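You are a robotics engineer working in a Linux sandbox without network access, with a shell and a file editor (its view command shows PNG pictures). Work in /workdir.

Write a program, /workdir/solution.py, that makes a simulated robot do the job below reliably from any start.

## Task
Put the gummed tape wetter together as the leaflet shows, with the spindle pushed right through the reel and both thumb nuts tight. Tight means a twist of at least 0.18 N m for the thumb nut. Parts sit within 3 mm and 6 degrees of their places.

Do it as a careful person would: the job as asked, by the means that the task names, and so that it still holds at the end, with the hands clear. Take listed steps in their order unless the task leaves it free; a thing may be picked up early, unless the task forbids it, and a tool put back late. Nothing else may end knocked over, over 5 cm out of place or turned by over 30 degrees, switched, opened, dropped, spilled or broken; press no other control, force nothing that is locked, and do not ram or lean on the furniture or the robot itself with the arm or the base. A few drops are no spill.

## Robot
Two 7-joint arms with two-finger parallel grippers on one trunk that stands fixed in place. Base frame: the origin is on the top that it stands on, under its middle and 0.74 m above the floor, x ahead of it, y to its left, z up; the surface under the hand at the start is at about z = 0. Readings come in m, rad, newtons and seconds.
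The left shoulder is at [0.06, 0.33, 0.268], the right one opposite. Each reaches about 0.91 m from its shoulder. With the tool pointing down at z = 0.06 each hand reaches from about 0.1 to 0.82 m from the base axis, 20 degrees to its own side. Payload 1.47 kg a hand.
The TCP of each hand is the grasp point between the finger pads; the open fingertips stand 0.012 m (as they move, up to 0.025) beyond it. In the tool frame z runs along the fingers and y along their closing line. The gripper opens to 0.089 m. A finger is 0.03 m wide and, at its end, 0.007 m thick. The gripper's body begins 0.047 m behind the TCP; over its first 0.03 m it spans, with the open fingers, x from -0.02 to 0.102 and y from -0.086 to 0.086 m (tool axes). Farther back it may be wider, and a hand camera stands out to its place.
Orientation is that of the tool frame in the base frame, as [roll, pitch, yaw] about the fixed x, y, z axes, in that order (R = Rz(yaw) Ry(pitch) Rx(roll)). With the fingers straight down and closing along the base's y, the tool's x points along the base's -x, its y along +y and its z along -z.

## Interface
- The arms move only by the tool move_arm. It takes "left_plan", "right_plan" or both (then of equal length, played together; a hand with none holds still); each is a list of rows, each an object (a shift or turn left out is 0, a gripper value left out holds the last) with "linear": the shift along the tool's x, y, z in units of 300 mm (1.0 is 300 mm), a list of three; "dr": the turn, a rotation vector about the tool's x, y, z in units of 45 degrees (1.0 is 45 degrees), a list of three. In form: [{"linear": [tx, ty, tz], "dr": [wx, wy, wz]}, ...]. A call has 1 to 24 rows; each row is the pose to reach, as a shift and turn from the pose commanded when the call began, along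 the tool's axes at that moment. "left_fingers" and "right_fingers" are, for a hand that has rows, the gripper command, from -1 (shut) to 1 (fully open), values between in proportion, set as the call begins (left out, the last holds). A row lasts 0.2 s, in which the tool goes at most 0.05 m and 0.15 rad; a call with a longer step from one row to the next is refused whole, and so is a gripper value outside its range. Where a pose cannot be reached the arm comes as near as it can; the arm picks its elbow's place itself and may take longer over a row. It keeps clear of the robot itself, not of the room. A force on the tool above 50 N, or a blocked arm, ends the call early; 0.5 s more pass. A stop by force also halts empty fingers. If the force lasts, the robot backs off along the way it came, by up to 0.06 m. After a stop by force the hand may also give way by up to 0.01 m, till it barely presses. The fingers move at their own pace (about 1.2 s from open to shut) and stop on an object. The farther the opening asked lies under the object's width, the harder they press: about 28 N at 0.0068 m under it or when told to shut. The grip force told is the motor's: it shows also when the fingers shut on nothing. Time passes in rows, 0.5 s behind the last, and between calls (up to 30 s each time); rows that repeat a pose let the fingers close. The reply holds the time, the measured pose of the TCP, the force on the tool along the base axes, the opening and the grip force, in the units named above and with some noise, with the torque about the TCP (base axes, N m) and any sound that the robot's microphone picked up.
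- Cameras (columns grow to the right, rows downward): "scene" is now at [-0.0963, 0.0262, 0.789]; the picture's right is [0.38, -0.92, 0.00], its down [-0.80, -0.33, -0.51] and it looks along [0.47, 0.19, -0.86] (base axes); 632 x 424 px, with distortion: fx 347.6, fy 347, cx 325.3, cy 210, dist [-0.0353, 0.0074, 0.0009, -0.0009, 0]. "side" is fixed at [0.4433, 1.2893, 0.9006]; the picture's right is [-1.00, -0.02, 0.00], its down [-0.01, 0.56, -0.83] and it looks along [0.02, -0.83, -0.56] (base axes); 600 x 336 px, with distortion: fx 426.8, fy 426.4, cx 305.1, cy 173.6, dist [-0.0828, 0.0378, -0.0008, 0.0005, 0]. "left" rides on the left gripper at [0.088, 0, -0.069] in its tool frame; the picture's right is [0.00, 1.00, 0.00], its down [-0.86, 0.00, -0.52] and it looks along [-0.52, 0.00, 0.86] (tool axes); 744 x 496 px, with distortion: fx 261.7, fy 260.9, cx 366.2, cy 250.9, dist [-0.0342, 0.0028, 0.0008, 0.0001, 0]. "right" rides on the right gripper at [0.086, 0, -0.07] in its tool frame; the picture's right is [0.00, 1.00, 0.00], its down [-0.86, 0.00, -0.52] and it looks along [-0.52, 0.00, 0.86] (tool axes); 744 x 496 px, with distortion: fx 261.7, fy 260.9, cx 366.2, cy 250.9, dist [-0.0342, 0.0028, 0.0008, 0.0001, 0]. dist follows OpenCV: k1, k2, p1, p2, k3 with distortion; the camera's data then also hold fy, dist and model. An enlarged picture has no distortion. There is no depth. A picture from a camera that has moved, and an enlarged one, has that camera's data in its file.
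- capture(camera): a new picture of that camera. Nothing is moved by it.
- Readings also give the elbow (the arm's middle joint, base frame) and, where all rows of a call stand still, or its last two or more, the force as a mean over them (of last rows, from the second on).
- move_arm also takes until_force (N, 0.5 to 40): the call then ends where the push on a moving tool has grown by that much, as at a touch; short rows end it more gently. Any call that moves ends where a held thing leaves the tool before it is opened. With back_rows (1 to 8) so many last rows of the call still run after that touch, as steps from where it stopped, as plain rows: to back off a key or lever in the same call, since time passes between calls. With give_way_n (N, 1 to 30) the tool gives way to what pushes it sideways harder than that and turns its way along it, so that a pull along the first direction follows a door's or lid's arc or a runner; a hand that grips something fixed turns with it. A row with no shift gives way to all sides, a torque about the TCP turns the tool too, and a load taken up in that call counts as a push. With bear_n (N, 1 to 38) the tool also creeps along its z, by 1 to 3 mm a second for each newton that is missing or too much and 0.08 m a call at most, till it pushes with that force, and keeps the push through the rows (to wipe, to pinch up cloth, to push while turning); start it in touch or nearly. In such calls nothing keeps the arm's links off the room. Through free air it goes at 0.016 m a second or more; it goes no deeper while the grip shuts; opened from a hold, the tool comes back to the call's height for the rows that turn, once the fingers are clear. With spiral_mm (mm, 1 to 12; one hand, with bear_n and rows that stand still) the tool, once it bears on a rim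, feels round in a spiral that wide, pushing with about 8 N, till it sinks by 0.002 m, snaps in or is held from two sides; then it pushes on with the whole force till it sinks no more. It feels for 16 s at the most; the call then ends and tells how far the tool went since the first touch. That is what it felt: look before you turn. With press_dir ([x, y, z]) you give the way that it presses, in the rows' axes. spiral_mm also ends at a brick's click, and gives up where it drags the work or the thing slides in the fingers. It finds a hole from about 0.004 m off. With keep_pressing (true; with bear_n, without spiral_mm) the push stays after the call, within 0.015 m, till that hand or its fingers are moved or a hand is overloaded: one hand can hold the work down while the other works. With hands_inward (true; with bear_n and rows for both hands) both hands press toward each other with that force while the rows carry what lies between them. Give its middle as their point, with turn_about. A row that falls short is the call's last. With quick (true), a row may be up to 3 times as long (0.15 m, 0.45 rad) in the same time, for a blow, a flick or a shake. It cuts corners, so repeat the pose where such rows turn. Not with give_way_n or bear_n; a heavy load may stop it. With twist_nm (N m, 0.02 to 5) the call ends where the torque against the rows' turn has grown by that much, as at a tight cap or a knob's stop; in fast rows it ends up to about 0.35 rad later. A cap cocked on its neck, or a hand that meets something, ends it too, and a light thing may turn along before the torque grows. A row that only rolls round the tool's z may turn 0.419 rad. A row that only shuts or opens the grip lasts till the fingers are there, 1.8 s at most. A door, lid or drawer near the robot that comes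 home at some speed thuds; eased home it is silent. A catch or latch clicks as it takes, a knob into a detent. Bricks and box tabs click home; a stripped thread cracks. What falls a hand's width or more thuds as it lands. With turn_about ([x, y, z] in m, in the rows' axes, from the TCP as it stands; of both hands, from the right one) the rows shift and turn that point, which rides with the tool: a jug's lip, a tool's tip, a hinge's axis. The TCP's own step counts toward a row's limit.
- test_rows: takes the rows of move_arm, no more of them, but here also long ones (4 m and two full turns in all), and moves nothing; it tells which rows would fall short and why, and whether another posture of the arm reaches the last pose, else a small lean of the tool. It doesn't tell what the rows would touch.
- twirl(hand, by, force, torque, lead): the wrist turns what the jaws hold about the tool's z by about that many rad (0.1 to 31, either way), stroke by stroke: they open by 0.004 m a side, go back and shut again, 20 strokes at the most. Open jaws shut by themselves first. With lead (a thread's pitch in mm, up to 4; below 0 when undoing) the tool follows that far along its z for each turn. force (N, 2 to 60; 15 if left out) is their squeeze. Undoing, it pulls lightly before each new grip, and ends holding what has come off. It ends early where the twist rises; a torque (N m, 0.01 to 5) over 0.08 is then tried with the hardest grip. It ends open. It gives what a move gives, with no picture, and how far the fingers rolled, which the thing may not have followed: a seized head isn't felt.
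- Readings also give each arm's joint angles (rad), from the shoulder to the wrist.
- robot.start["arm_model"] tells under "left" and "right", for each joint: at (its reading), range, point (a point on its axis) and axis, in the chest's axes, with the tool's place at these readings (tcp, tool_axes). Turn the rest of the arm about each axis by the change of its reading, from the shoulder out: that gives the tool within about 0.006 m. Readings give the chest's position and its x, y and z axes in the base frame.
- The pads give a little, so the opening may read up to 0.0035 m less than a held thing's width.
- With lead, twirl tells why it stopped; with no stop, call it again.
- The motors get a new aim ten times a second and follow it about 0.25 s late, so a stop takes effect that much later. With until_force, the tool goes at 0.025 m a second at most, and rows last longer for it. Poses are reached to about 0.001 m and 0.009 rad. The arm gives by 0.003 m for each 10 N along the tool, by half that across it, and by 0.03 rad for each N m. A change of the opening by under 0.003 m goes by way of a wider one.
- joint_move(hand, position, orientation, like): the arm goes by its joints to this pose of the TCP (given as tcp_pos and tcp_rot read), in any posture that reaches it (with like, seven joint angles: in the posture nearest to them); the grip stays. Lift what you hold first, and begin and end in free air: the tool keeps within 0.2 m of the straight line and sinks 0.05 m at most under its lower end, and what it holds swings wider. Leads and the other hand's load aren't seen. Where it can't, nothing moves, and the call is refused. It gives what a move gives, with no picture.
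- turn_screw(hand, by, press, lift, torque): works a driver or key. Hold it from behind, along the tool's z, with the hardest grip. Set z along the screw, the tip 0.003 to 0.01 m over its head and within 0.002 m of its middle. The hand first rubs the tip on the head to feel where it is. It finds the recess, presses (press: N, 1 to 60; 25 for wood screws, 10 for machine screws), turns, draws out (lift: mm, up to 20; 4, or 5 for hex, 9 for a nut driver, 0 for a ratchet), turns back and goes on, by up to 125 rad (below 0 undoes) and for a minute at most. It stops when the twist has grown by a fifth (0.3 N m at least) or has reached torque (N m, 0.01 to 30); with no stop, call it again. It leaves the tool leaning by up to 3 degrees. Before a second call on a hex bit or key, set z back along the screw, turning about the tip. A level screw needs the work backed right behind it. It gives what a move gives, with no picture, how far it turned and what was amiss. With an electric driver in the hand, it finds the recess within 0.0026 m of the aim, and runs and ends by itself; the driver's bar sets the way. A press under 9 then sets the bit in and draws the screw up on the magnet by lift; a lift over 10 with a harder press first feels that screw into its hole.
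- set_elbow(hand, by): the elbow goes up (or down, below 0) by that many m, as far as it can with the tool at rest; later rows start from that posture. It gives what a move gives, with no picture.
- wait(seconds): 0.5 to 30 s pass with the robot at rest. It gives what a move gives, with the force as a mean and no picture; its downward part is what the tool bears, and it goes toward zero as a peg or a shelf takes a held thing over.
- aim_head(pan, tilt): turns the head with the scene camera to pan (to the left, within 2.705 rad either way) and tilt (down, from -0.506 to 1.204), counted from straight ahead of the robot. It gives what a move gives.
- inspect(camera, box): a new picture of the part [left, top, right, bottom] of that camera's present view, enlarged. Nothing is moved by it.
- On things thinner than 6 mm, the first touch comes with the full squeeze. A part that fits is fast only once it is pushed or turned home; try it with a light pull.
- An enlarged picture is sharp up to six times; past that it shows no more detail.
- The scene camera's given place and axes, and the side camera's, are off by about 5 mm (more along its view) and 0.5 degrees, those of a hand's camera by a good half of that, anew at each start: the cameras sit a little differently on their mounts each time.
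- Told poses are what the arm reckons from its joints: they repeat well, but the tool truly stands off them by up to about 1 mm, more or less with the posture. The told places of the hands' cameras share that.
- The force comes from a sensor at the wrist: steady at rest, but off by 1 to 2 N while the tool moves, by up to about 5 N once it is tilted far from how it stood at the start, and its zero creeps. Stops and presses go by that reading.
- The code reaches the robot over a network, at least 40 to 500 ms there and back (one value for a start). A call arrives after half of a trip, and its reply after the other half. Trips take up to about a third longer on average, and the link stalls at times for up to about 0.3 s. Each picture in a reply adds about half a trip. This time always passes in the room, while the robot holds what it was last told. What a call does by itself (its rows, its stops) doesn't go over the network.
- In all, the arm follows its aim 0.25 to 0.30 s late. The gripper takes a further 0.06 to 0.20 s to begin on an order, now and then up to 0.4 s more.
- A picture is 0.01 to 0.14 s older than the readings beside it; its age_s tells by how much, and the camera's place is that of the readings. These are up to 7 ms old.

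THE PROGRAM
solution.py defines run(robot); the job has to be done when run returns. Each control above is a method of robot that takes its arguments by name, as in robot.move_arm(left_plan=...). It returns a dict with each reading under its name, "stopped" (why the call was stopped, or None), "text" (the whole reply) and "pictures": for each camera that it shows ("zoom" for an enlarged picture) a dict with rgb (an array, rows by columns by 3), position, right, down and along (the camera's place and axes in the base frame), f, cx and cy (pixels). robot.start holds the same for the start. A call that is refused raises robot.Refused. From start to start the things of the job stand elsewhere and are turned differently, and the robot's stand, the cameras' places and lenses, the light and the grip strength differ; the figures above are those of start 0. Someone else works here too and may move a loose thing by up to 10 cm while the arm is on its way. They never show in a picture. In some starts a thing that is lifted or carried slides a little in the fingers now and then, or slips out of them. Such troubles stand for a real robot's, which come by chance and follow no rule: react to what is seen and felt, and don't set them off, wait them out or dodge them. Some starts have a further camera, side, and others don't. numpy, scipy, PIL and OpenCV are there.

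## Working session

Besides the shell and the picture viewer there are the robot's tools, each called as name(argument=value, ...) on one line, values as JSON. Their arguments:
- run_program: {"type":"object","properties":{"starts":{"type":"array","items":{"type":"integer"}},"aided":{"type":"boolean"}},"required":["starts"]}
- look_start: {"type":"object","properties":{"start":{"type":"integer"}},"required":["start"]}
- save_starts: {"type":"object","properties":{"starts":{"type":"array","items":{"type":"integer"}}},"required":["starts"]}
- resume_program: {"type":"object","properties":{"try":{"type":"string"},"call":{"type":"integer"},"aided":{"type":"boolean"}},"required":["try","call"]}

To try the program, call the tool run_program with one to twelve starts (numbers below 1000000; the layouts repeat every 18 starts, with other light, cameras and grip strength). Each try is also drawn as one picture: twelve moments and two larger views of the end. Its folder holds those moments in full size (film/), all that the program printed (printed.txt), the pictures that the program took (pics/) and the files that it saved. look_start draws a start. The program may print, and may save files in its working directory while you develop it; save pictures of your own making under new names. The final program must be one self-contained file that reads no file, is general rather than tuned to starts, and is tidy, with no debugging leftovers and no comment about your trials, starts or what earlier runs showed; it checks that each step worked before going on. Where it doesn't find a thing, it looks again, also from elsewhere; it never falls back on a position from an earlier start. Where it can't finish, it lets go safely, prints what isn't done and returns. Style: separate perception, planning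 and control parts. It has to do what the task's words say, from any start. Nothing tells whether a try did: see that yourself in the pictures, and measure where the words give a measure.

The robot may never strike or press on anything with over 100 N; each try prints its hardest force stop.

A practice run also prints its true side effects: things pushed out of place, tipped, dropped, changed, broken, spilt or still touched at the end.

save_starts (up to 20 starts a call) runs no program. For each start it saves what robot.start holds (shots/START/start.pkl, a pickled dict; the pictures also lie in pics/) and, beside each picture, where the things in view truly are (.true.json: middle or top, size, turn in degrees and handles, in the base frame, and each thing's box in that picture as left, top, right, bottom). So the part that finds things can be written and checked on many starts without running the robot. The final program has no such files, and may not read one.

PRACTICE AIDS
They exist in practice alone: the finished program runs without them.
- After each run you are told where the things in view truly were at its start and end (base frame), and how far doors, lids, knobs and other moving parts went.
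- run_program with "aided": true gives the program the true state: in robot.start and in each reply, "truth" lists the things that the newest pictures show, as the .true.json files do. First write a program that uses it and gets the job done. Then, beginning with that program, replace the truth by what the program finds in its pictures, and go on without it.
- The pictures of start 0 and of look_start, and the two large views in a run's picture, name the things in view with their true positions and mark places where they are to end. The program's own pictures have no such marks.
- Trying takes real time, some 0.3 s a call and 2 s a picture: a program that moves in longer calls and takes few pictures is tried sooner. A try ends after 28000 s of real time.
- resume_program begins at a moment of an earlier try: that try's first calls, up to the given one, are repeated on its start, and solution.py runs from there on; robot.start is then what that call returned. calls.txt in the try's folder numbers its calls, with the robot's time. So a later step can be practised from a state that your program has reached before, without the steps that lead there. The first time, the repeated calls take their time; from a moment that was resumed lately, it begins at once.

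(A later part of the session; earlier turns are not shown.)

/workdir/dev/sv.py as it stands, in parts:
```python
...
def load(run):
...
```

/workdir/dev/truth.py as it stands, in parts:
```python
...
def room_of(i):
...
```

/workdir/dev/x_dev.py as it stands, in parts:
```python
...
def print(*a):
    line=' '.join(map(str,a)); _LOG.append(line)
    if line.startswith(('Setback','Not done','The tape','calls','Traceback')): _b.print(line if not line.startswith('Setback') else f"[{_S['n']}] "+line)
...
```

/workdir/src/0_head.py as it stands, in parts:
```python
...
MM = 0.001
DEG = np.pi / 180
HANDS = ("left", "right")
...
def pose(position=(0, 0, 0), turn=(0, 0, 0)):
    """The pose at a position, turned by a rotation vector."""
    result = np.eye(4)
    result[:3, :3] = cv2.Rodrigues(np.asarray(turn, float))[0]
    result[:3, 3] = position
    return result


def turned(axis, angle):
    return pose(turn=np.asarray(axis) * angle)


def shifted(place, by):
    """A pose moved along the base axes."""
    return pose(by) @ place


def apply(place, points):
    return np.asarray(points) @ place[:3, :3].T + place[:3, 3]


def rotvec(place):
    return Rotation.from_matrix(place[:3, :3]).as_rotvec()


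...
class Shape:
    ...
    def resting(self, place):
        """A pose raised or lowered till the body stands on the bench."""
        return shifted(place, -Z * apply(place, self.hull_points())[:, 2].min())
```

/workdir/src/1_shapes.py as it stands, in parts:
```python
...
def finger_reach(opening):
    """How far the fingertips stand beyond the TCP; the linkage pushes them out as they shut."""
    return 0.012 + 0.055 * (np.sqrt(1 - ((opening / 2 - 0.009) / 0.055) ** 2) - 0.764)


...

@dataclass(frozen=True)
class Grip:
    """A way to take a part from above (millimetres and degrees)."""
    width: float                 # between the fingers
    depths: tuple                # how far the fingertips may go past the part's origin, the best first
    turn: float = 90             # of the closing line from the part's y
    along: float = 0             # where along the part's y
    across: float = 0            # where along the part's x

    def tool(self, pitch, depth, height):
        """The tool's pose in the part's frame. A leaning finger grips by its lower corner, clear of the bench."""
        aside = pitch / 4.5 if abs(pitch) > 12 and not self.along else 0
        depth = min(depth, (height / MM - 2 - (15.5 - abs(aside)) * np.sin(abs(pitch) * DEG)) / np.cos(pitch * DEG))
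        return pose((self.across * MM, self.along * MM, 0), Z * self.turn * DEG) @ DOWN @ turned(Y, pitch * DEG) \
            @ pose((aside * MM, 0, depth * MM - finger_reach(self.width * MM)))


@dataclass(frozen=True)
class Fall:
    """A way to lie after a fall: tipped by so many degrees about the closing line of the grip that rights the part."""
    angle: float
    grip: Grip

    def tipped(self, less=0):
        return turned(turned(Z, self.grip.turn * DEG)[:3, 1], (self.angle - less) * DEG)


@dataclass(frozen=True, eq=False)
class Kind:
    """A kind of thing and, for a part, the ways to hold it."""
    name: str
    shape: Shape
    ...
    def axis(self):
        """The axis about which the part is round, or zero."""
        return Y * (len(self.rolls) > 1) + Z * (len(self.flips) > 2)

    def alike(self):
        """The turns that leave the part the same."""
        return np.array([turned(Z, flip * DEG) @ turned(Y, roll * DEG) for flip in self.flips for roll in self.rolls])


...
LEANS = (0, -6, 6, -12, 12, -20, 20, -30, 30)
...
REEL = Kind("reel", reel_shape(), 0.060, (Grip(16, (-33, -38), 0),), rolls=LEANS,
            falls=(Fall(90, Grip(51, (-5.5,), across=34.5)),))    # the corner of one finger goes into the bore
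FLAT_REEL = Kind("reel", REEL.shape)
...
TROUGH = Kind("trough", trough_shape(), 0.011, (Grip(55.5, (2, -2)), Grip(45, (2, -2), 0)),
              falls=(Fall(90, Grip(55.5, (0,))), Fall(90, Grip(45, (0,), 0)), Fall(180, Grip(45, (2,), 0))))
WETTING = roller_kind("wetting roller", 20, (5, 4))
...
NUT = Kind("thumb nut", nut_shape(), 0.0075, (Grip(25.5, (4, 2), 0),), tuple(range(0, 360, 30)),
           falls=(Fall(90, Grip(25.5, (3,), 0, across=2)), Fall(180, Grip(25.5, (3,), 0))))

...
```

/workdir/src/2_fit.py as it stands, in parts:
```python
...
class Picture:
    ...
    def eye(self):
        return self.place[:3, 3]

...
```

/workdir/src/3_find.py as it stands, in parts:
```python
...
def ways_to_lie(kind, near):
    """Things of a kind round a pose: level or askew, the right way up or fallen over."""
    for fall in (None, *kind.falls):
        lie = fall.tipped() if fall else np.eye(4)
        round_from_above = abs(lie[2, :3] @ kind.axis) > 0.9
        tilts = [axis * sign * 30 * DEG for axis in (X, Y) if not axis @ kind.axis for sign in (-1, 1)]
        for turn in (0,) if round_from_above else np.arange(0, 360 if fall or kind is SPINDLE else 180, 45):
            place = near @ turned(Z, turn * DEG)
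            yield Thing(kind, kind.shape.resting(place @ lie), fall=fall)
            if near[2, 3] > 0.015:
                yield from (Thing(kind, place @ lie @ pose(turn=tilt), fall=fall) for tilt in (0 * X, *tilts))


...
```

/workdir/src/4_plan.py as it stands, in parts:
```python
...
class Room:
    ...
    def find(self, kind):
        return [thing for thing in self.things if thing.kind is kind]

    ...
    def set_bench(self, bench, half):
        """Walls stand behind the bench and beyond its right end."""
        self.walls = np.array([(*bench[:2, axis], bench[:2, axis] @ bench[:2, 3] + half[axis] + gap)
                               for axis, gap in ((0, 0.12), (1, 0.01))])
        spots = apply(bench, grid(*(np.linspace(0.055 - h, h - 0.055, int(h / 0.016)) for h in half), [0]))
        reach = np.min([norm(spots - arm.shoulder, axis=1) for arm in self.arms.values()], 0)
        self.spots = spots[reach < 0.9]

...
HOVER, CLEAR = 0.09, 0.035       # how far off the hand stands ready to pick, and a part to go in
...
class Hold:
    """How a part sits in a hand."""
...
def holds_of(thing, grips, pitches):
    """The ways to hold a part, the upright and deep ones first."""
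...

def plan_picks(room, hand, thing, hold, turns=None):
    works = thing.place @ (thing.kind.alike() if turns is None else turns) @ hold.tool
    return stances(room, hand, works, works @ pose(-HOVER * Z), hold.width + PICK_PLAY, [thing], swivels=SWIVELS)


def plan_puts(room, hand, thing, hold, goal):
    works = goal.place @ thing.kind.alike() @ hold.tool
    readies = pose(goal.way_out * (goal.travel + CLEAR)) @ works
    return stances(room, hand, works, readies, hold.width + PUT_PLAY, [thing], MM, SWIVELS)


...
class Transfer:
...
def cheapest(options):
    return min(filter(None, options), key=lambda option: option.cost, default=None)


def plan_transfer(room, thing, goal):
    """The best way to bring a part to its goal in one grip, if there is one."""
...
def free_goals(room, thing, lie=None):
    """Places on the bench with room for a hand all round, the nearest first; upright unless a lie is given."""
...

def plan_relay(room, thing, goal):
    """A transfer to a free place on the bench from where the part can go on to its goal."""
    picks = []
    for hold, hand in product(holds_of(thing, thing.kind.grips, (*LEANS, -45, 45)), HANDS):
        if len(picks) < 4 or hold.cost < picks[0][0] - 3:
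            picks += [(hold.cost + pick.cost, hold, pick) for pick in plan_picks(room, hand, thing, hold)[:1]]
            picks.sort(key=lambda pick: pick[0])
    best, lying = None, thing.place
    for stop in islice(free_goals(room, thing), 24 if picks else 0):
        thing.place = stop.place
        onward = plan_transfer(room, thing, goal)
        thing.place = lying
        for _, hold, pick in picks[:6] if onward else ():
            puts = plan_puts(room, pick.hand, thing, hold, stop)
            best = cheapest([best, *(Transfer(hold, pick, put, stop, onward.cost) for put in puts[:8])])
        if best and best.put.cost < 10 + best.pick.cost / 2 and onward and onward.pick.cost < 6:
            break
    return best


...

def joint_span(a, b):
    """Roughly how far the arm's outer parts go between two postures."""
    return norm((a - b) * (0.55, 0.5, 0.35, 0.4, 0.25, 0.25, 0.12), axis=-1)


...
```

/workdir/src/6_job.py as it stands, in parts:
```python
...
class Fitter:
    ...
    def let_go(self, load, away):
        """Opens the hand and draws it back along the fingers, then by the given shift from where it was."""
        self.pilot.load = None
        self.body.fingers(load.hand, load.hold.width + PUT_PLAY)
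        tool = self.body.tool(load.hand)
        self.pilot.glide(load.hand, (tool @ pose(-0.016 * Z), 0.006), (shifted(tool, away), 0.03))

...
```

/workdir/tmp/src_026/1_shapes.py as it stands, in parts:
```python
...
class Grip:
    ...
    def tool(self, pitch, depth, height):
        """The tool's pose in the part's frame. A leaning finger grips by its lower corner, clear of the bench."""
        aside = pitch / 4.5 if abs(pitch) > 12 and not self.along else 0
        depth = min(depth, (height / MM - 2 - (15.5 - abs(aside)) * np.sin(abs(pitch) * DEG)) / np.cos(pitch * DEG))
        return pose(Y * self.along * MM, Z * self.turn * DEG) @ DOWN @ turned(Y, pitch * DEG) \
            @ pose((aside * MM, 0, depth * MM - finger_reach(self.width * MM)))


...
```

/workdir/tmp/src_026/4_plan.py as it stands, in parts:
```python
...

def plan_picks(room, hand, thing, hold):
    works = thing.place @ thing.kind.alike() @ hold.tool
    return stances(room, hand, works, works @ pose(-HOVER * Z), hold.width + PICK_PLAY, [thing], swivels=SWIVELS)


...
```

```bash
cd /workdir; sed -n 290,560p src/6_job.py; cat dev/x_dev.py; cat dev/t19.py
```

```text
        """Goes to a part, lines the hand up with it by sight, and shuts the fingers on it."""
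        body, pilot, hold, stance, hand = self.body, self.pilot, transfer.hold, transfer.pick, transfer.pick.hand
        grip, opening = inv(thing.place) @ stance.work, hold.width + PICK_PLAY
        if opening < body.opening(hand):
            body.fingers(hand, opening)
        pilot.stand(stance)
        body.fingers(hand, opening)
        try:
            self.scout.sight(hand, thing, WIDE_SPANS)
            self.need_room(thing.place @ grip, opening, thing)
            pilot.settle(hand, thing.place @ grip @ pose(-0.035 * Z), stance.work[:3, 2])
            self.scout.sight(hand, thing, FINE_SPANS)
            work = thing.place @ grip
            pilot.glide(hand, (work @ pose(-0.025 * Z), 0.005), (work, 0.004), until_force=8)
            body.fingers(hand, 0)
            if not -3.5 * MM < body.opening(hand) - hold.width < 2 * MM:
                raise Surprise(f"the fingers did not close on the {thing.kind.name}", thing.place)
        except Setback:
            body.fingers(hand, opening)
            body.glide(hand, (body.tool(hand) @ pose(-0.06 * Z), 0.015))
            raise
        held = squared_hold(inv(thing.place) @ body.tool(hand), hold.tool, thing.kind)
        pilot.load = Load(hand, thing, Hold(held, body.opening(hand)), transfer.goal)

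    def lift(self):
        """Lifts the load, or draws it out of the frame. Tells whether it has come, as a nut on its thread won't."""
        load = self.pilot.load
        hand, thing, tool = load.hand, load.thing, self.body.tool(load.hand)
        if thing.step:
            goal = goal_of(thing.step, self.room.frame.place)
            if self.body.glide(hand, (shifted(tool, goal.way_out * (goal.travel + CLEAR)), 0.003), until_force=10):
                self.pilot.check(hand)
                return False
            thing.step = None
            self.pilot.check(hand)
        else:
            lifted = shifted(tool, 0.012 * Z)
            self.pilot.glide(hand, (lifted, 0.006), (lifted @ pose(-0.08 * Z), 0.025))
        return True

    def let_go(self, load, away):
        """Opens the hand and draws it back along the fingers, then by the given shift from where it was."""
        self.pilot.load = None
        self.body.fingers(load.hand, load.hold.width + PUT_PLAY)
        tool = self.body.tool(load.hand)
        self.pilot.glide(load.hand, (tool @ pose(-0.016 * Z), 0.006), (shifted(tool, away), 0.03))

    def set_down(self):
        """Lowers the load onto the bench till it is felt to stand, and lets go."""
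        load = self.pilot.load
        stance = plan_set_down(self.room, load.hand, load.thing, load.hold, load.goal)
        if not stance:
            raise Setback(f"there is no place for the {load.thing.kind.name}")
        self.pilot.stand(stance)
        stopped = self.body.glide(load.hand, (shifted(stance.work, -0.022 * Z), 0.003), until_force=4)
        self.pilot.check(load.hand)
        self.let_go(load, HOVER * Z)
        if load.thing.fall or not (stopped and load.sure):
            raise self.scout.lost(load.thing, "has to be found again")

    def line_up(self, step, turn):
        """Brings the load close before its seat, by sight. Returns the tool's pose for when it is home."""
        load = self.pilot.load
        for spans in (WIDE_SPANS, FINE_SPANS):
            self.scout.sight_load(step, spans)
            goal = goal_of(step, self.room.frame.place)
            work = goal.place @ turn @ load.hold.tool
            self.need_room(work, load.hold.width + PUT_PLAY, load.thing)
            self.pilot.settle(load.hand, shifted(work, goal.way_out * (goal.travel + 0.007)), goal.way_out)
        return work

    def push_home(self, goal, work):
        """Pushes the load in till it is stopped, and feels for the way on if that is short of its seat."""
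        body, load, push = self.body, self.pilot.load, goal.step.push
        hand, start = load.hand, body.aims[load.hand]

        def short(tool):
            return (tool - work)[:3, 3] @ goal.way_out

        legs = ((goal.travel - 0.005, 0.002), (min(0.005, goal.travel - 0.005), 0.005), (-0.005, 0.0015))
        body.glide(hand, *[(shifted(start, goal.way_out * (depth - short(start))), stride) for depth, stride in legs],
                   until_force=push)
        self.pilot.check(hand)
        print("   short", round(short(body.tool(hand)) / MM, 1), bool(body.readings["stopped"]))  # DEV
        allowed = goal.travel + 1.5 * MM if load.thing.kind is NUT else 3.5 * MM
        if short(body.tool(hand)) > allowed and load.thing.kind is not NUT:
            body.feel_in(hand, -goal.way_out, push)
            self.pilot.check(hand)
            print("Setback (felt in):", load.thing.kind.name, round(short(body.tool(hand)) / MM, 1))  # DEV
        if short(body.tool(hand)) > allowed:
            load.catches += 1
            load.sure = load.catches < 2
            raise Setback(f"the {load.thing.kind.name} is caught {short(body.tool(hand)) / MM:.0f} mm before its seat")

    def fit(self, step):
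        """Puts the load into its seat, and tells whether it is seen to sit there."""
        body, pilot, load = self.body, self.pilot, self.pilot.load
        hand, thing = load.hand, load.thing
        goal = goal_of(step, self.room.frame.place)
        found = plan_puts(self.room, hand, thing, load.hold, goal)
        if not found:
            load.sure = False
            raise Setback(f"the {thing.kind.name} cannot be fitted as it is held")
        stance, turn = found[0], thing.kind.alike()[found[0].index]
        pilot.stand(stance)
        try:
            work = self.line_up(step, turn)
            goal = goal_of(step, self.room.frame.place)
            self.push_home(goal, work)
        except Setback:
            depth = (body.tool(hand) - stance.ready)[:3, 3] @ goal.way_out
            body.glide(hand, (shifted(body.tool(hand), -depth * goal.way_out), 0.008))
            raise
        thing.place, thing.step = goal.place @ turn, step
        return self.finish()

    def finish(self):
        """Leaves the load in the frame, a nut screwed tight, and tells whether it is seen to sit in its place."""
        load, self.pilot.load = self.pilot.load, None
        goal = goal_of(load.thing.step, self.room.frame.place)
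        try:
            if load.thing.kind is NUT:
                load.thing.place = goal.place
                self.screw_down(load.hand, load.thing)
        finally:
            self.let_go(load, goal.way_out * (goal.travel + CLEAR))
        return self.scout.sight_seat(load.hand, load.thing)

    def screw_down(self, hand, nut):
        """Turns a nut that the fingers hold on its stud, stroke by stroke, till it is tight."""
        body, width = self.body, NUT.grips[0].width * MM
        upright = pose(nut.place[:3, 3], Z * yaw_of(body.tool(hand))) @ DOWN \
            @ pose(Z * (NUT.grips[0].depths[0] * MM - finger_reach(width)))
        first, last = plan_strokes(self.room, hand, body.posture(hand), upright, nut, body.balls(other_hand(hand)))

        def turned_to(angle, tool=upright):
            return upright @ turned(Z, angle) @ inv(upright) @ tool, 0.01

        def angle_now():
            return rotvec(inv(upright) @ body.tool(hand))[2]

        body.glide(hand, *[turned_to(angle, body.aims[hand]) for angle in np.linspace(0, last, 7)[1:]], twist_nm=self.SNUG)
        turned_by, snug, twists = 0.0, False, []
        print("   strokes", first, last)  # DEV
        for _ in range(100):
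            body.fingers(hand, width + PUT_PLAY)
            self.pilot.glide(hand, turned_to(angle_now()), turned_to(first))
            zero = body.twist(hand)
            body.fingers(hand, 0)
            if abs(body.opening(hand) - width) > 3 * MM:
                raise self.scout.lost(nut, "is not on its stud")
            if snug:
                for count, angle in enumerate(np.arange(first + 0.13, last, 0.13)):
                    self.pilot.glide(hand, turned_to(angle))
                    twists.append(body.twist(hand) - zero)
                    if is_tight(twists):
                        print("   twists", np.round(twists, 2))  # DEV
                        return
                    if count > 3 and max(twists[-4:]) < 0.12:
                        snug, twists = False, []
                        break
            else:
                snug = bool(body.glide(hand, turned_to(last), twist_nm=self.SNUG))
            turned_by += angle_now() - first
            print(f"   stroke {turned_by:.1f} {body.twist(hand) - zero:.2f} {snug}")  # DEV
            if turned_by > 60:
                break
        raise Setback("the thumb nut does not come tight")


def is_tight(twists):
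    """Whether the twist has been well over 0.18 N m time and again; it dips where the pads slip over the knurls."""
    return any(np.sum(np.array(twists) > least) >= count for count, least in ((2, 0.27), (4, 0.23), (7, 0.2)))


class Job:
    """Goes through the leaflet's steps, and tries each again after a setback."""
    TRIES = 10

    def __init__(self, robot):
        self.body = Body(robot)
        self.room = Room(self.body.arms)
        self.pilot = Pilot(self.body, self.room)
        self.scout = Scout(self.pilot)
        self.fitter = Fitter(self.scout)
        self.done = []

    def choose(self, step):
        """The part to take for a step, and the transfer that brings it to its seat or nearer to it."""
        room, goal = self.room, goal_of(step, self.room.frame.place)
        things = [thing for thing in room.things if thing.step is step] or [thing for thing in room.find(step.kind) if not thing.step]
        for plan in (plan_transfer, plan_relay, plan_righting):
            options = [(thing, transfer) for thing in things
                       if bool(thing.fall) == (plan is plan_righting) and (transfer := plan(room, thing, goal))]
            if options:
                return min(options, key=lambda option: option[1].cost)
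        if things:
            raise self.scout.lost(things[0], "cannot be taken where it seems to be")
        raise Surprise(f"the {step.kind.name} was not found", goal.place)

    def advance(self, step):
        """Takes the next action toward a step, and tells whether the step is done with it."""
        if not self.pilot.load:
            thing, transfer = self.choose(step)
            print("==", step.kind.name, transfer.pick.hand, round(transfer.cost, 1), "" if transfer.goal.step else "relay")  # DEV
            self.pilot.make_way(transfer.pick.hand, [transfer.pick, transfer.put])
            self.fitter.grasp(thing, transfer)
            if not self.fitter.lift():
                return self.fitter.finish()
        load = self.pilot.load
        return self.fitter.fit(step) if load.sure and load.goal.step else self.fitter.set_down()

    def do(self, step):
        self.room.shunned.clear()
        for attempt in range(1, self.TRIES + 1):
            try:
                if self.advance(step):
                    return True
            except Setback as setback:
                print(f"Setback: {setback}.")
                self.room.shunned.append(self.pilot.stance)
                if isinstance(setback, Surprise):
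                    self.scout.look_again(setback.place)
                elif attempt % 4 == 0:
                    self.scout.look_again(self.pilot.stance.work)
        return False

    def withdraw(self):
        """Sets down whatever is still held, and takes both hands clear of the work."""
        for _ in range(3):
            with suppress(Setback):
                if self.pilot.load:
                    self.fitter.set_down()
        for hand, frame in product(HANDS, self.room.find(FRAME)):
            with suppress(Setback):
                self.pilot.park(hand, *np.array([[(*frame.place[:3, 3], radius)] for radius in (0.1, 0.2)]))

    def run(self):
        try:
            self.scout.survey()
            for step in STEPS:
                if not self.do(step):
                    break
                self.done.append(step)
        except Setback as setback:
            print(f"Setback: {setback}.")
        self.withdraw()
        left = [step.kind.name for step in STEPS[len(self.done):]]
        print(f"Not done: {', '.join(left)}." if left else "The tape wetter is together, and both thumb nuts are tight.")


def run(robot):
    Job(robot).run()


# ============================== DEV HOOKS ==============================
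import time as _time, traceback as _tb
np.set_printoptions(precision=3, suppress=True, linewidth=170)
_NAMES={'tape wetter frame':FRAME,'leaflet':LEAFLET,'gummed tape reel':REEL,'reel spindle':SPINDLE,'water trough':TROUGH,'wetting roller':WETTING,'pressure roller':PRESSURE,'guide roller':GUIDE,'tear bar':BAR,'thumb nut':NUT,'reel holder':HOLDER,'roller rack':RACK,'taped trimmings bundle':BUNDLE}
_KN={id(k.shape):k.name for k in _NAMES.values()}
_S={'n':0,'truth':{}, 'fit':0}
class _Spy:
    def __init__(s,r): s._r=r; s.start=r.start; s.Refused=r.Refused; s._note(r.start)
    def _note(s,r):
        if 'left_joint angles' in r: s._last=r
        t=r.get('truth')
        if t:
            t=t['things'] if isinstance(t,dict) else t
            _S['last']=t
            for x in t: _S['truth'][(x['name'],tuple(round(c/0.02) for c in x['centre']))]=x
    def __getattr__(s,name):
        def f(**k):
            _S['n']+=1
            try: r=getattr(s._r,name)(**k)
            except s.Refused as e:
                print(f"  [{_S['n']}] {name} REFUSED {e}")
                if name=='joint_move': print('  JM',dict(ok=0,hand=k['hand'],to=np.round(k['like'],3).tolist(),left=s._last['left_joint angles'],right=s._last['right_joint angles'],w=s._last[k['hand']+'_grip_width']))
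                raise
            if name=='joint_move': _JM.append(dict(ok=1,hand=k['hand'],to=np.round(k['like'],3).tolist(),got=r[k['hand']+'_joint angles'],left=s._last['left_joint angles'],right=s._last['right_joint angles'],w=s._last[k['hand']+'_grip_width']))
            s._note(r)
            if name in('move_arm','joint_move','twirl','wait') and (VERBOSE or r['stopped']):
                h=k.get('hand') or ('left' if 'left_plan' in k else 'right')
                extra=[l for l in r['text'].split('\n') if not l.startswith(('left_','right_','time','chest','head')) and 'joints allow' not in l]
                print(f"  [{_S['n']}] t={r['time']} {name} {h} n={len(k.get(h+'_plan',[]))} p={r[h+'_tcp_pos']} w={r[h+'_grip_width']} F={r[h+'_ft_force']} {extra or ''}")
            return r
        return f
def _draw(pic,items,others=(),gamma=.75):
    im=(255*(pic.rgb[:,:,::-1]/255.)**gamma).astype(np.uint8).copy()
    for (shape,place),col in zip(items,[(255,0,255),(0,255,0)]):
        P,_=visible_edges(shape,place,pic,others,max(.4e-3,5*norm(place[:3,3]-pic.eye)/pic.focal[0]))
        for u in pic.project(apply(place,P))[0] if len(P) else (): cv2.circle(im,(int(u[0]*16),int(u[1]*16)),14,col,-1,cv2.LINE_AA,4)
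    return im
_fit_edges=fit_edges
def fit_edges(shape,guess,pictures,slack,spans,others=(),**k):
    f=_fit_edges(shape,guess,pictures,slack,spans,others,**k)
    if _S.get('quiet'): return f
    _S['fit']+=1; name=_KN.get(id(shape),'?'); d=inv(guess)@f.place
    print(f"  [{_S['n']}] fit{_S['fit']} {name} sup {f.support:.2f} len {f.length:.3f} at {f.place[:3,3].round(4)} d {(d[:3,3]/MM).round(1)} {(rotvec(d)/DEG).round(1)}"+(f" mount {(f.mount[:3,3]/MM).round(1)} {(rotvec(f.mount)/DEG).round(2)}" if 'mount_slack' in k else ''))
    if pictures and SAVE:
        im=_draw(pictures[-1],[(shape,guess),(shape,f.place)],others)
        cv2.putText(im,f"{name} {f.support:.2f}",(200,16),0,.6,(0,255,255),2)
        cv2.imwrite(f"fit{_S['fit']:03d}.jpg",im)
    return f
def _truth_place(t):
    k=_NAMES.get(t['name']); c=list(t['centre'])
    if k is None or not k.grips: c[2]=0
    p=pose(c,Z*t['yaw']*DEG)
    if k is SPINDLE and c[2]>0.014: p=p@turned(X,t['tilt']*DEG)
    return p
def _quiet(f):
    def g(*a,**k):
        q=_S.get('quiet'); _S['quiet']=True
        try: return f(*a,**k)
        finally: _S['quiet']=q
    return g
_take_stock=_quiet(Scout.take_stock)
def _ts(s,pictures,cells,*a):
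    before=list(s.room.things); chart=_take_stock(s,pictures,cells,*a)
    print(f"  stock from {len(pictures)} pics, {len(cells)} cells: gone",[t.kind.name for t in before if t not in s.room.things],'new',[(t.kind.name,*(t.place[:3,3]/MM).round().astype(int).tolist(),round(yaw_of(t.place)/DEG)) for t in s.room.things if t not in before],'missing',[k.name for k in s.room.missing()])
    if SAVE:
        import pickle; _S['stock']=_S.get('stock',0)+1
        with open(f"stock{_S['stock']}.pkl",'wb') as f: pickle.dump(dict(pics=[vars(p)|{'blockers':None,'levels':[],'rgb':cv2.imencode('.jpg',p.rgb,[1,97])[1]} for p in pictures],cells=cells,things=[(t.kind.name,t.place,bool(t.step)) for t in before]),f) if _S['stock']>2 else None
    return chart
Scout.take_stock=_ts
search=_quiet(search)
_identify=_quiet(identify)
def identify(kind,near,pictures,others):
    t=_time.process_time(); r=_identify(kind,near,pictures,others); _S['id']=_S.get('id',0)+1
    tr=[(x['centre'],x['yaw'],x.get('tilt')) for x in _S.get('last',[]) if _NAMES.get(x['name']) is kind]
    print(f"  identify{_S['id']} {kind.name} {len(pictures)} pics cpu {_time.process_time()-t:.0f} truth {tr}")
    if SAVE and pictures:
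        import pickle
        cv2.imwrite(f"id{_S['id']:02d}.jpg",np.hstack([cv2.resize(_draw(p,[(kind.shape,r.place)] if r else [],others),(600,400)) for p in pictures]))
        with open(f"id{_S['id']:02d}.pkl",'wb') as f: pickle.dump(dict(pics=[vars(p)|{'blockers':None,'levels':[],'rgb':cv2.imencode('.jpg',p.rgb,[1,97])[1]} for p in pictures],kind=kind.name,near=near,others=[(_KN[id(s)],p) for s,p in others],truth=tr),f)
    return r
_run=run
import builtins as _b
_LOG=[]; _JM=[]
def print(*a):
    line=' '.join(map(str,a)); _LOG.append(line)
    if line.startswith(('Setback','Not done','The tape','calls','Traceback')): _b.print(line if not line.startswith('Setback') else f"[{_S['n']}] "+line)
def run(robot):
    _S.update(n=0,truth={},fit=0,stock=0,id=0); _LOG.clear(); _JM.clear()
    t=_time.process_time()
    try: _run(_Spy(robot))
    except Exception: print(_tb.format_exc())
    print('calls',_S['n'],'cpu',round(_time.process_time()-t))
    open('log.txt','w').write('\n'.join(_LOG)+'\n')
    open('jm.txt','w').write('\n'.join(map(repr,_JM))+'\n')
from truth import *
B=pickle.load(open('benches.pkl','rb'))
for n in (0,5):
  room=room_of(n); room.set_bench(*B[n])
  for kind in (NUT,TROUGH,REEL):
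    thing=room.find(kind)[0]; p0=thing.place
    for fall in kind.falls:
      for yaw in (0,100,200):
        at=p0 if kind is not REEL else room.find(TROUGH)[0].place@pose((0,0,0))
        if kind is REEL: at=next(free_goals(room,thing)).place
        thing.place=kind.shape.resting(pose(at[:3,3],Z*yaw*DEG)@fall.tipped()); thing.fall=fall
        t=time.time(); tr=plan_righting(room,thing,None)
        print(n,kind.name,fall.angle,fall.grip.width,yaw,thing.place[:3,3],round(time.time()-t,1),tr and (tr.pick.hand,round(tr.cost,1),round(tr.hold.cost,1),[round(np.degrees(np.arccos(-s.work[2,2]))) for s in (tr.pick,tr.put)],tr.goal.place[:3,3],tr.goal.place[2,:3],(inv(tr.hold.tool)[:3,3]/MM).round(1).tolist()))
    thing.place=p0; thing.fall=None
```

```bash
cd /workdir; ls runs | tail -50 | tr '\n' ' '; for f in $(ls runs/*/log.txt runs/*/*/log.txt 2>/dev/null); do grep -H -B4 "has slipped" $f | grep -E "slipped|joint_move|left the" | cut -c1-210; done | head -70
```

```text
013_start25 013_start26 013_start27 013_start28 013_start29 013_start30 014_start31 014_start35 015_start31 016_start36 016_start37 016_start38 016_start39 016_start40 016_start41 016_start42 016_start43 016_start44 017_start39 018_start36 019_start37 020_start44 021_start45 021_start46 021_start47 021_start48 021_start49 021_start50 021_start51 021_start52 021_start53 021_start55 021_start57 021_start60 022_start60 023_start53 024_start60 025_start60 026_start54 026_start56 026_start58 026_start59 026_start61 026_start62 026_start63 026_start64 026_start65 026_start67 026_start70 026_start78 runs/014_start31/log.txt-  [132] t=264.8 move_arm left n=1 p=[0.4535, 0.3283, 0.0907] w=0.0 F=[0.0, 0.0, 0.1] ['stopped in row 1 (left hand): the held thing left the tool; the commanded pose is now the measured
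runs/014_start31/log.txt:Setback: the spindle has slipped out of the fingers.
runs/016_start43/log.txt:Setback: the reel has slipped out of the fingers.
runs/021_start50/log.txt:Setback: the trough has slipped out of the fingers.
runs/026_start54/log.txt-  [82] t=158.3 move_arm left n=6 p=[0.6992, 0.3182, 0.1239] w=0.0 F=[0.1, -0.3, -0.2] ['stopped in row 6 (left hand): the held thing left the tool; the commanded pose is now the measure
runs/026_start54/log.txt:Setback: the spindle has slipped out of the fingers.
runs/026_start54/log.txt-  [271] t=501.0 move_arm left n=6 p=[0.3233, 0.2359, 0.1178] w=0.0 F=[0.6, 0.3, 0.0] ['stopped in row 6 (left hand): the held thing left the tool; the commanded pose is now the measured
runs/026_start54/log.txt:Setback: the tear bar has slipped out of the fingers.
runs/026_start54/log.txt-  [292] t=538.2 joint_move right n=0 p=[0.324, 0.2366, 0.1906] w=0.0232 F=[0.0, 0.0, -0.1] ['heard: thud']
runs/026_start54/log.txt-  [293] t=539.3 joint_move right n=0 p=[0.3407, 0.2157, 0.1927] w=0.0 F=[2.0, -1.6, 0.6] ['stopped (right hand): the held thing left the tool; the commanded pose is now the measured one
runs/026_start54/log.txt:Setback: the tear bar has slipped out of the fingers.
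runs/026_start58/log.txt-  [109] t=234.4 joint_move left n=0 p=[0.3368, -0.2844, 0.09] w=0.045 F=[0.3, -0.1, 0.0] 
runs/026_start58/log.txt-  [110] t=238.2 move_arm left n=24 p=[0.3365, -0.284, 0.0508] w=0.0 F=[0.3, -0.3, 0.2] ['stopped in row 15 (left hand): the held thing left the tool; the commanded pose is now the measu
runs/026_start58/log.txt:Setback: the trough has slipped out of the fingers.
runs/026_start61/log.txt-  [151] t=268.4 joint_move right n=0 p=[0.1394, 0.2009, 0.1225] w=0.0 F=[-0.3, -0.2, 0.2] ['heard: thud', 'stopped (right hand): the held thing left the tool; the commanded pose is now 
runs/026_start61/log.txt:Setback: the pressure roller has slipped out of the fingers.
runs/026_start78/log.txt-  [112] t=269.7 joint_move left n=0 p=[0.3553, 0.2394, 0.2999] w=0.0 F=[-0.1, -0.2, -0.4] ['heard: thud', 'stopped (left hand): the held thing left the tool; the commanded pose is now t
runs/026_start78/log.txt:Setback: the spindle has slipped out of the fingers.
runs/026_start78/log.txt-  [330] t=729.4 joint_move right n=0 p=[0.2192, -0.4452, 0.1405] w=0.024 F=[0.3, 0.3, 0.1] 
runs/026_start78/log.txt-  [331] t=731.6 joint_move right n=0 p=[0.4685, -0.3017, 0.1329] w=0.0 F=[-0.3, 0.1, 0.7] ['heard: thud', 'stopped (right hand): the held thing left the tool; the commanded pose is now 
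runs/026_start78/log.txt:Setback: the tear bar has slipped out of the fingers.
```

```bash
cd /workdir; grep -B6 -A8 "has slipped" runs/016_start43/log.txt | cut -c1-230 | head -40; ls runs/016_start43 | grep -v fit | head; cat dev/truth.py dev/lib.py | head -80
```

```text
  [66] t=158.6 move_arm left n=3 p=[0.5808, 0.5583, 0.1608] w=0.0299 F=[-0.2, -0.5, 0.2] 
  [67] fit4 reel sup 0.94 len 0.267 at [0.581 0.558 0.069] d [ 0.1 -0.1  0.3] [-0.1  0.   0.3]
  [68] t=161.7 move_arm left n=9 p=[0.581, 0.5585, 0.1262] w=0.0299 F=[0.2, -0.5, 0.5] 
  [69] t=163.4 move_arm left n=1 p=[0.581, 0.5585, 0.1262] w=0.0161 F=[0.2, -0.3, 0.9] 
  [70] t=165.4 move_arm left n=6 p=[0.5806, 0.5588, 0.2183] w=0.0 F=[0.2, -0.8, 0.0] 
  [71] t=168.2 wait right n=0 p=[0.3206, -0.1114, 0.4205] w=0.0888 F=[-0.2, 0.1, 0.0] 
Setback: the reel has slipped out of the fingers.
  [74] t=171.6 joint_move left n=0 p=[0.5802, 0.5584, 0.2172] w=0.0 F=[0.5, -0.5, -0.2] ['stopped (left hand): the held thing left the tool; the commanded pose is now the measured one']
  [75] t=175.4 joint_move left n=0 p=[0.3859, 0.4828, 0.2201] w=0.0 F=[0.2, -0.5, 0.2] 
  [77] t=178.1 joint_move left n=0 p=[0.5403, 0.3298, 0.2202] w=0.0 F=[-0.1, -0.6, 0.2] 
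  [79] t=181.5 joint_move left n=0 p=[0.3684, 0.6981, 0.2203] w=0.0 F=[0.0, -0.9, 0.2] 
  stock from 5 pics, 170 cells: gone [] new [('reel', 579, 558, 69, -110)] missing []
== reel left 7.8 
  [81] t=188.9 joint_move left n=0 p=[0.5788, 0.5587, 0.2171] w=0.0 F=[0.3, -0.7, 0.2] 
  [82] t=190.5 move_arm left n=1 p=[0.5787, 0.5586, 0.2168] w=0.0299 F=[0.1, -0.8, 0.4] 
calls.txt
film
film.png
log.txt
pics
printed.txt
solution.py
stock1.pkl
stock2.pkl
stock3.pkl
from lib import *
np.set_printoptions(precision=3,suppress=True,linewidth=170)
NAMES={'tape wetter frame':FRAME,'leaflet':LEAFLET,'gummed tape reel':REEL,'reel spindle':SPINDLE,'water trough':TROUGH,'wetting roller':WETTING,'pressure roller':PRESSURE,'guide roller':GUIDE,'tear bar':BAR,'thumb nut':NUT,'reel holder':HOLDER,'roller rack':RACK,'taped trimmings bundle':BUNDLE}
def layout(i):
    th={}
    for f in sorted(glob.glob(f'/workdir/shots/{i}/pics/*.true.json')):
        for t in json.load(open(f))['things']: th[(t['name'],tuple(t['centre']))]=t
    return list(th.values())
def truth_place(t):
    k=NAMES.get(t['name']); c=list(t['centre'])
    if k is None or not k.grips: c[2]=0
    p=pose(c,Z*t['yaw']*DEG)
    if k is SPINDLE and c[2]>0.014: p=p@turned(X,t['tilt']*DEG)
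    return p
def start_of(i): return pickle.load(open(f'/workdir/shots/{i}/start.pkl','rb'))
def room_of(i):
    s=start_of(i); room=Room({h:Arm(s['arm_model'][h],pose(s['chest position'])) for h in HANDS})
    for t in layout(i):
        if t['name'] in NAMES: room.things.append(Thing(NAMES[t['name']],truth_place(t)))
    L=room.find(LEAFLET)[0].place; room.walls=np.array([[*L[:2,1],L[:2,1]@L[:2,3]+.12]])
    if not room.find(HOLDER): room.things.append(Thing(HOLDER,room.find(REEL)[0].place@pose((.025,0,-.068))))
    g=grid(np.arange(0,.8,.02),np.arange(-.6,.6,.02),[0]); l=apply(inv(L),g)
    room.spots=g[(l[:,1]<0)&(l[:,1]>-.5)&(abs(l[:,0])<.45)]
    return room
"""dev: load the sources as one module namespace, plus drawing helpers"""
import glob,json,os,sys,pickle,time
_here=os.path.dirname(os.path.abspath(__file__))
exec(compile(''.join(open(f).read() for f in sorted(glob.glob(_here+'/../src/*.py'))),'all_src','exec'))
def rawpic(path):
    path=path[:-4] if path.endswith('.png') else path
    c=json.load(open(path+'.json')); c['rgb']=cv2.imread(path+'.png')[:,:,::-1].copy(); return c
def draw(pic,items,others=(),gamma=.75):
    im=(255*(pic.rgb[:,:,::-1]/255.)**gamma).astype(np.uint8).copy()
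    for (shape,place),col in zip(items,[(0,255,0),(255,0,255),(0,255,255),(255,255,0)]*9):
        P,_=visible_edges(shape,place,pic,others,max(.7e-3,4*norm(place[:3,3]-pic.eye)/pic.focal[0]))
        for u in pic.project(apply(place,P))[0]: cv2.circle(im,(int(u[0]*16),int(u[1]*16)),14,col,-1,cv2.LINE_AA,4)
    return im
def sheet(ims,path,cols=3,w=620):
    h=int(w*2/3); ims=[cv2.resize(i,(w,h),interpolation=cv2.INTER_AREA) for i in ims]
    cols=min(cols,len(ims))
    while len(ims)%cols: ims.append(ims[0]*0)
    cv2.imwrite(path,np.vstack([np.hstack(ims[i:i+cols]) for i in range(0,len(ims),cols)]))
```

```bash
cd /workdir; cp -r src tmp/src_ctx7_start; python - <<'EOF'
import re
p='src/1_shapes.py'; s=open(p).read()
s=s.replace('''    along: float = 0             # where along the part's y
    across: float = 0            # where along the part's x
''','''    along: float = 0             # where along the part's y
''')
s=s.replace("pose((self.across * MM, self.along * MM, 0), Z * self.turn * DEG)","pose(Y * self.along * MM, Z * self.turn * DEG)")
a=s.index('@dataclass(frozen=True)\nclass Fall'); b=s.index('@dataclass(frozen=True, eq=False)\nclass Kind')
s=s[:a]+'''@dataclass(frozen=True)
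class Fall:
    """A way to lie after a fall, and the grip that turns the part back by a right angle (millimetres and degrees)."""
    angle: float                 # by which it is tipped about the closing line
    turn: float                  # of the closing line from the part's y
    width: float
    tips: tuple = (-3, -3)       # where the fingertips should come: over the origin as it lies, and as it will lie
    drop: float = 0              # how far it may be left over the bench
    aside: float = 0             # where along the closing line

    @property
    def line(self):
        return turned(Z, self.turn * DEG)[:3, 1]

    def lie(self, shape, back=0):
        """The part's pose on the bench, as it has fallen or turned back by so many degrees."""
        return shape.resting(turned(self.line, (self.angle - back) * DEG))

    def tool(self, shape, lean, side):
        """The tool's pose in the part's frame, with the corners of the fingers clear of the bench before and after."""
        (*up, height), (*next_up, next_height) = self.lie(shape)[2], self.lie(shape, 90)[2]
        sine, cosine = np.sin(lean * DEG), np.cos(lean * DEG)
        least = 1.2 + 15.5 * sine - height / MM, (1.2 + 15.5 * cosine - next_height / MM - self.drop) * (lean > 0)
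        tips = np.maximum(self.tips, least) @ (up, next_up) + self.aside * self.line
        forward = -np.dot((cosine, sine), (up, next_up))
        tool = pose(tips * MM - forward * finger_reach(self.width * MM))
        tool[:3, :3] = np.column_stack([np.cross(side * self.line, forward), side * self.line, forward])
        return tool


'''+s[b:]
s=s.replace("falls=(Fall(90, Grip(51, (-5.5,), across=34.5)),))    # the corner of one finger goes into the bore","falls=(Fall(90, 90, 51, (12, -10.6), aside=34.5),))    # the corner of one finger goes into the bore")
s=s.replace("falls=(Fall(90, Grip(55.5, (0,))), Fall(90, Grip(45, (0,), 0)), Fall(180, Grip(45, (2,), 0))))","falls=(Fall(90, 90, 55.5), Fall(90, 0, 45), Fall(180, 90, 55.5)))")
s=s.replace("falls=(Fall(90, Grip(25.5, (3,), 0, across=2)), Fall(180, Grip(25.5, (3,), 0))))","falls=(Fall(90, 0, 25.5, drop=3), Fall(180, 0, 25.5, drop=6)))")
s=s.replace('''    def alike(self):
        """The turns that leave the part the same."""
        return np.array([turned(Z, flip * DEG) @ turned(Y, roll * DEG) for flip in self.flips for roll in self.rolls])
''','''    def alike(self, fallen=False):
        """The turns that leave the part the same."""
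        rolls = range(0, 360, 30) if fallen and self.axis[1] else self.rolls
        return np.array([turned(Z, flip * DEG) @ turned(Y, roll * DEG) for flip in self.flips for roll in rolls])
''')
open(p,'w').write(s)

p='src/3_find.py'; s=open(p).read()
s=s.replace("lie = fall.tipped() if fall else np.eye(4)","lie = pose(turn=rotvec(fall.lie(kind.shape))) if fall else np.eye(4)")
open(p,'w').write(s)

p='src/4_plan.py'; s=open(p).read()
s=s.replace('''def plan_picks(room, hand, thing, hold, turns=None):
    works = thing.place @ (thing.kind.alike() if turns is None else turns) @ hold.tool
''','''def plan_picks(room, hand, thing, hold):
    works = thing.place @ thing.kind.alike(bool(thing.fall)) @ hold.tool
''')
a=s.index('def plan_relay'); b=s.index('def joint_span')
s=s[:a]+'''def cheapest_picks(room, thing, holds):
    """The few best ways to pick a part up, each as its hold and its stance."""
    picks = []
    for hold, hand in product(holds, HANDS):
        if len(picks) < 4 or hold.cost < picks[0][0].cost + picks[0][1].cost - 3:
            picks += [(hold, pick) for pick in plan_picks(room, hand, thing, hold)[:2 if thing.fall else 1]]
            picks.sort(key=lambda pick: pick[0].cost + pick[1].cost)
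    return picks[:6]


def plan_righting(room, thing):
    """A transfer that turns a fallen part back by a right angle: the hand leans one way to take it, the other to leave it."""
    fall, shape = thing.fall, thing.kind.shape
    leans = (45,) if thing.kind is REEL else (33, 57)
    picks = cheapest_picks(room, thing, [Hold(fall.tool(shape, *way), fall.width * MM) for way in product(leans, (1, -1))])
    best = None
    for goal in islice(free_goals(room, thing, shifted(fall.lie(shape, 90), fall.drop * MM * Z)), 48 if picks else 0):
        for hold, pick in picks:
            best = cheapest([best, *(Transfer(hold, pick, put, goal) for put in plan_puts(room, pick.hand, thing, hold, goal)[:2])])
        if best and best.put.cost < 16 and joint_span(best.pick.posture, best.put.posture) < 1.2:
            break
    return best


def plan_direct(room, thing, goal):
    return plan_righting(room, thing) if thing.fall else plan_transfer(room, thing, goal)


def plan_relay(room, thing, goal):
    """A transfer to a free place on the bench from where the part can go on."""
    kind, fall = thing.kind, thing.fall
    if fall:
        holds = [Hold(fall.tool(kind.shape, lean, side), fall.width * MM) for lean, side in product((0, 20), (1, -1))]
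    else:
        holds = holds_of(thing, kind.grips, (*LEANS, -45, 45))
    picks = cheapest_picks(room, thing, [] if fall and kind is REEL else holds)
    best, lying = None, thing.place
    for stop in islice(free_goals(room, thing, fall and fall.lie(kind.shape)), 24 if picks else 0):
        thing.place = stop.place
        onward = plan_direct(room, thing, goal)
        thing.place = lying
        for hold, pick in picks if onward else ():
            puts = plan_puts(room, pick.hand, thing, hold, stop)
            best = cheapest([best, *(Transfer(hold, pick, put, stop, onward.cost) for put in puts[:8])])
        if best and best.put.cost < 10 + best.pick.cost / 2 and onward and onward.pick.cost < (16 if fall else 6):
            break
    return best


'''+s[b:]
open(p,'w').write(s)

p='src/6_job.py'; s=open(p).read()
s=s.replace('''        for plan in (plan_transfer, plan_relay, plan_righting):
            options = [(thing, transfer) for thing in things
                       if bool(thing.fall) == (plan is plan_righting) and (transfer := plan(room, thing, goal))]
''','''        for plan in (plan_direct, plan_relay):
            options = [(thing, transfer) for thing in things if (transfer := plan(room, thing, goal))]
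''')
s=s.replace("        self.let_go(load, HOVER * Z)\n","        self.let_go(load, 0.07 * Z - 0.025 * stance.work[:3, 2])\n")
open(p,'w').write(s)
EOF
cat > dev/t19.py <<'EOF'
from truth import *
B=pickle.load(open('benches.pkl','rb'))
for n in map(int,sys.argv[1:]):
  room=room_of(n); room.set_bench(*B[n])
  for kind in (NUT,TROUGH,REEL):
    thing=room.find(kind)[0]; p0=thing.place
    for fall in kind.falls:
      for yaw in (0,100,200)[:1 if kind is REEL else 3]:
        at=p0
        if kind is REEL: at=next(free_goals(room,thing)).place
        thing.place=pose((*at[:2,3],0),Z*yaw*DEG)@fall.lie(kind.shape); thing.fall=fall
        t=time.time(); tr=plan_direct(room,thing,None); how='direct'
        if not tr: tr=plan_relay(room,thing,None); how='relay'
        print(n,kind.name,fall.angle,fall.width,yaw,how,round(time.time()-t,1),tr and (tr.pick.hand,round(tr.cost,1),[round(np.degrees(np.arccos(-s.work[2,2]))) for s in (tr.pick,tr.put)],tr.goal.place[2,:3].round(1).tolist(),(apply(tr.hold.tool,Z*finger_reach(tr.hold.width))/MM).round(1).tolist()))
    thing.place=p0; thing.fall=None
EOF
cd dev; (OMP_NUM_THREADS=1 python t19.py 0 > ../tmp/a.txt 2>&1 &) ; OMP_NUM_THREADS=1 timeout 500 python t19.py 5; cat ../tmp/a.txt
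```

```text
5 thumb nut 90 25.5 0 direct 1.2 ('right', np.float64(32.8), [33, 57], [0.0, 0.0, 1.0], [3.0, 0.0, 3.7])
5 thumb nut 90 25.5 100 relay 7.1 ('right', np.float64(33.4), [0, 0], [-1.0, 0.0, 0.0], [3.0, 0.0, -0.0])
5 thumb nut 90 25.5 200 relay 7.0 ('right', np.float64(34.3), [0, 0], [-1.0, 0.0, 0.0], [3.0, 0.0, -0.0])
5 thumb nut 180 25.5 0 direct 2.0 ('right', np.float64(24.2), [33, 57], [-1.0, 0.0, 0.0], [3.0, 0.0, -2.1])
5 thumb nut 180 25.5 100 direct 1.9 ('right', np.float64(24.8), [33, 57], [-1.0, 0.0, 0.0], [3.0, 0.0, -2.1])
5 thumb nut 180 25.5 200 direct 1.7 ('right', np.float64(24.1), [33, 57], [-1.0, 0.0, 0.0], [3.0, 0.0, -2.1])
5 trough 90 55.5 0 direct 2.0 ('left', np.float64(27.5), [33, 57], [0.0, 0.0, 1.0], [0.0, 3.0, 3.2])
5 trough 90 55.5 100 relay 5.1 ('right', np.float64(31.4), [0, 0], [-0.0, -1.0, 0.0], [0.0, 3.0, -0.0])
5 trough 90 55.5 200 direct 1.4 ('right', np.float64(27.6), [57, 33], [0.0, 0.0, 1.0], [0.0, 3.0, -1.4])
5 trough 90 45 0 direct 4.8 ('right', np.float64(27.2), [33, 57], [0.0, 0.0, 1.0], [3.0, 0.0, 3.2])
5 trough 90 45 100 direct 1.2 ('left', np.float64(26.4), [33, 57], [0.0, 0.0, 1.0], [3.0, 0.0, 3.2])
5 trough 90 45 200 relay 6.1 ('right', np.float64(35.1), [0, 0], [-1.0, 0.0, 0.0], [3.0, 0.0, -0.0])
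5 trough 180 55.5 0 direct 3.6 ('right', np.float64(24.6), [33, 57], [-0.0, -1.0, 0.0], [0.0, 3.0, 0.7])
5 trough 180 55.5 100 direct 4.5 ('right', np.float64(25.4), [33, 57], [-0.0, -1.0, 0.0], [0.0, 3.0, 0.7])
5 trough 180 55.5 200 direct 2.7 ('right', np.float64(25.0), [33, 57], [-0.0, -1.0, 0.0], [0.0, 3.0, 0.7])
5 reel 90 51 0 direct 1.2 ('left', np.float64(23.0), [45, 45], [0.0, 0.0, 1.0], [-34.5, -12.0, -10.6])
```

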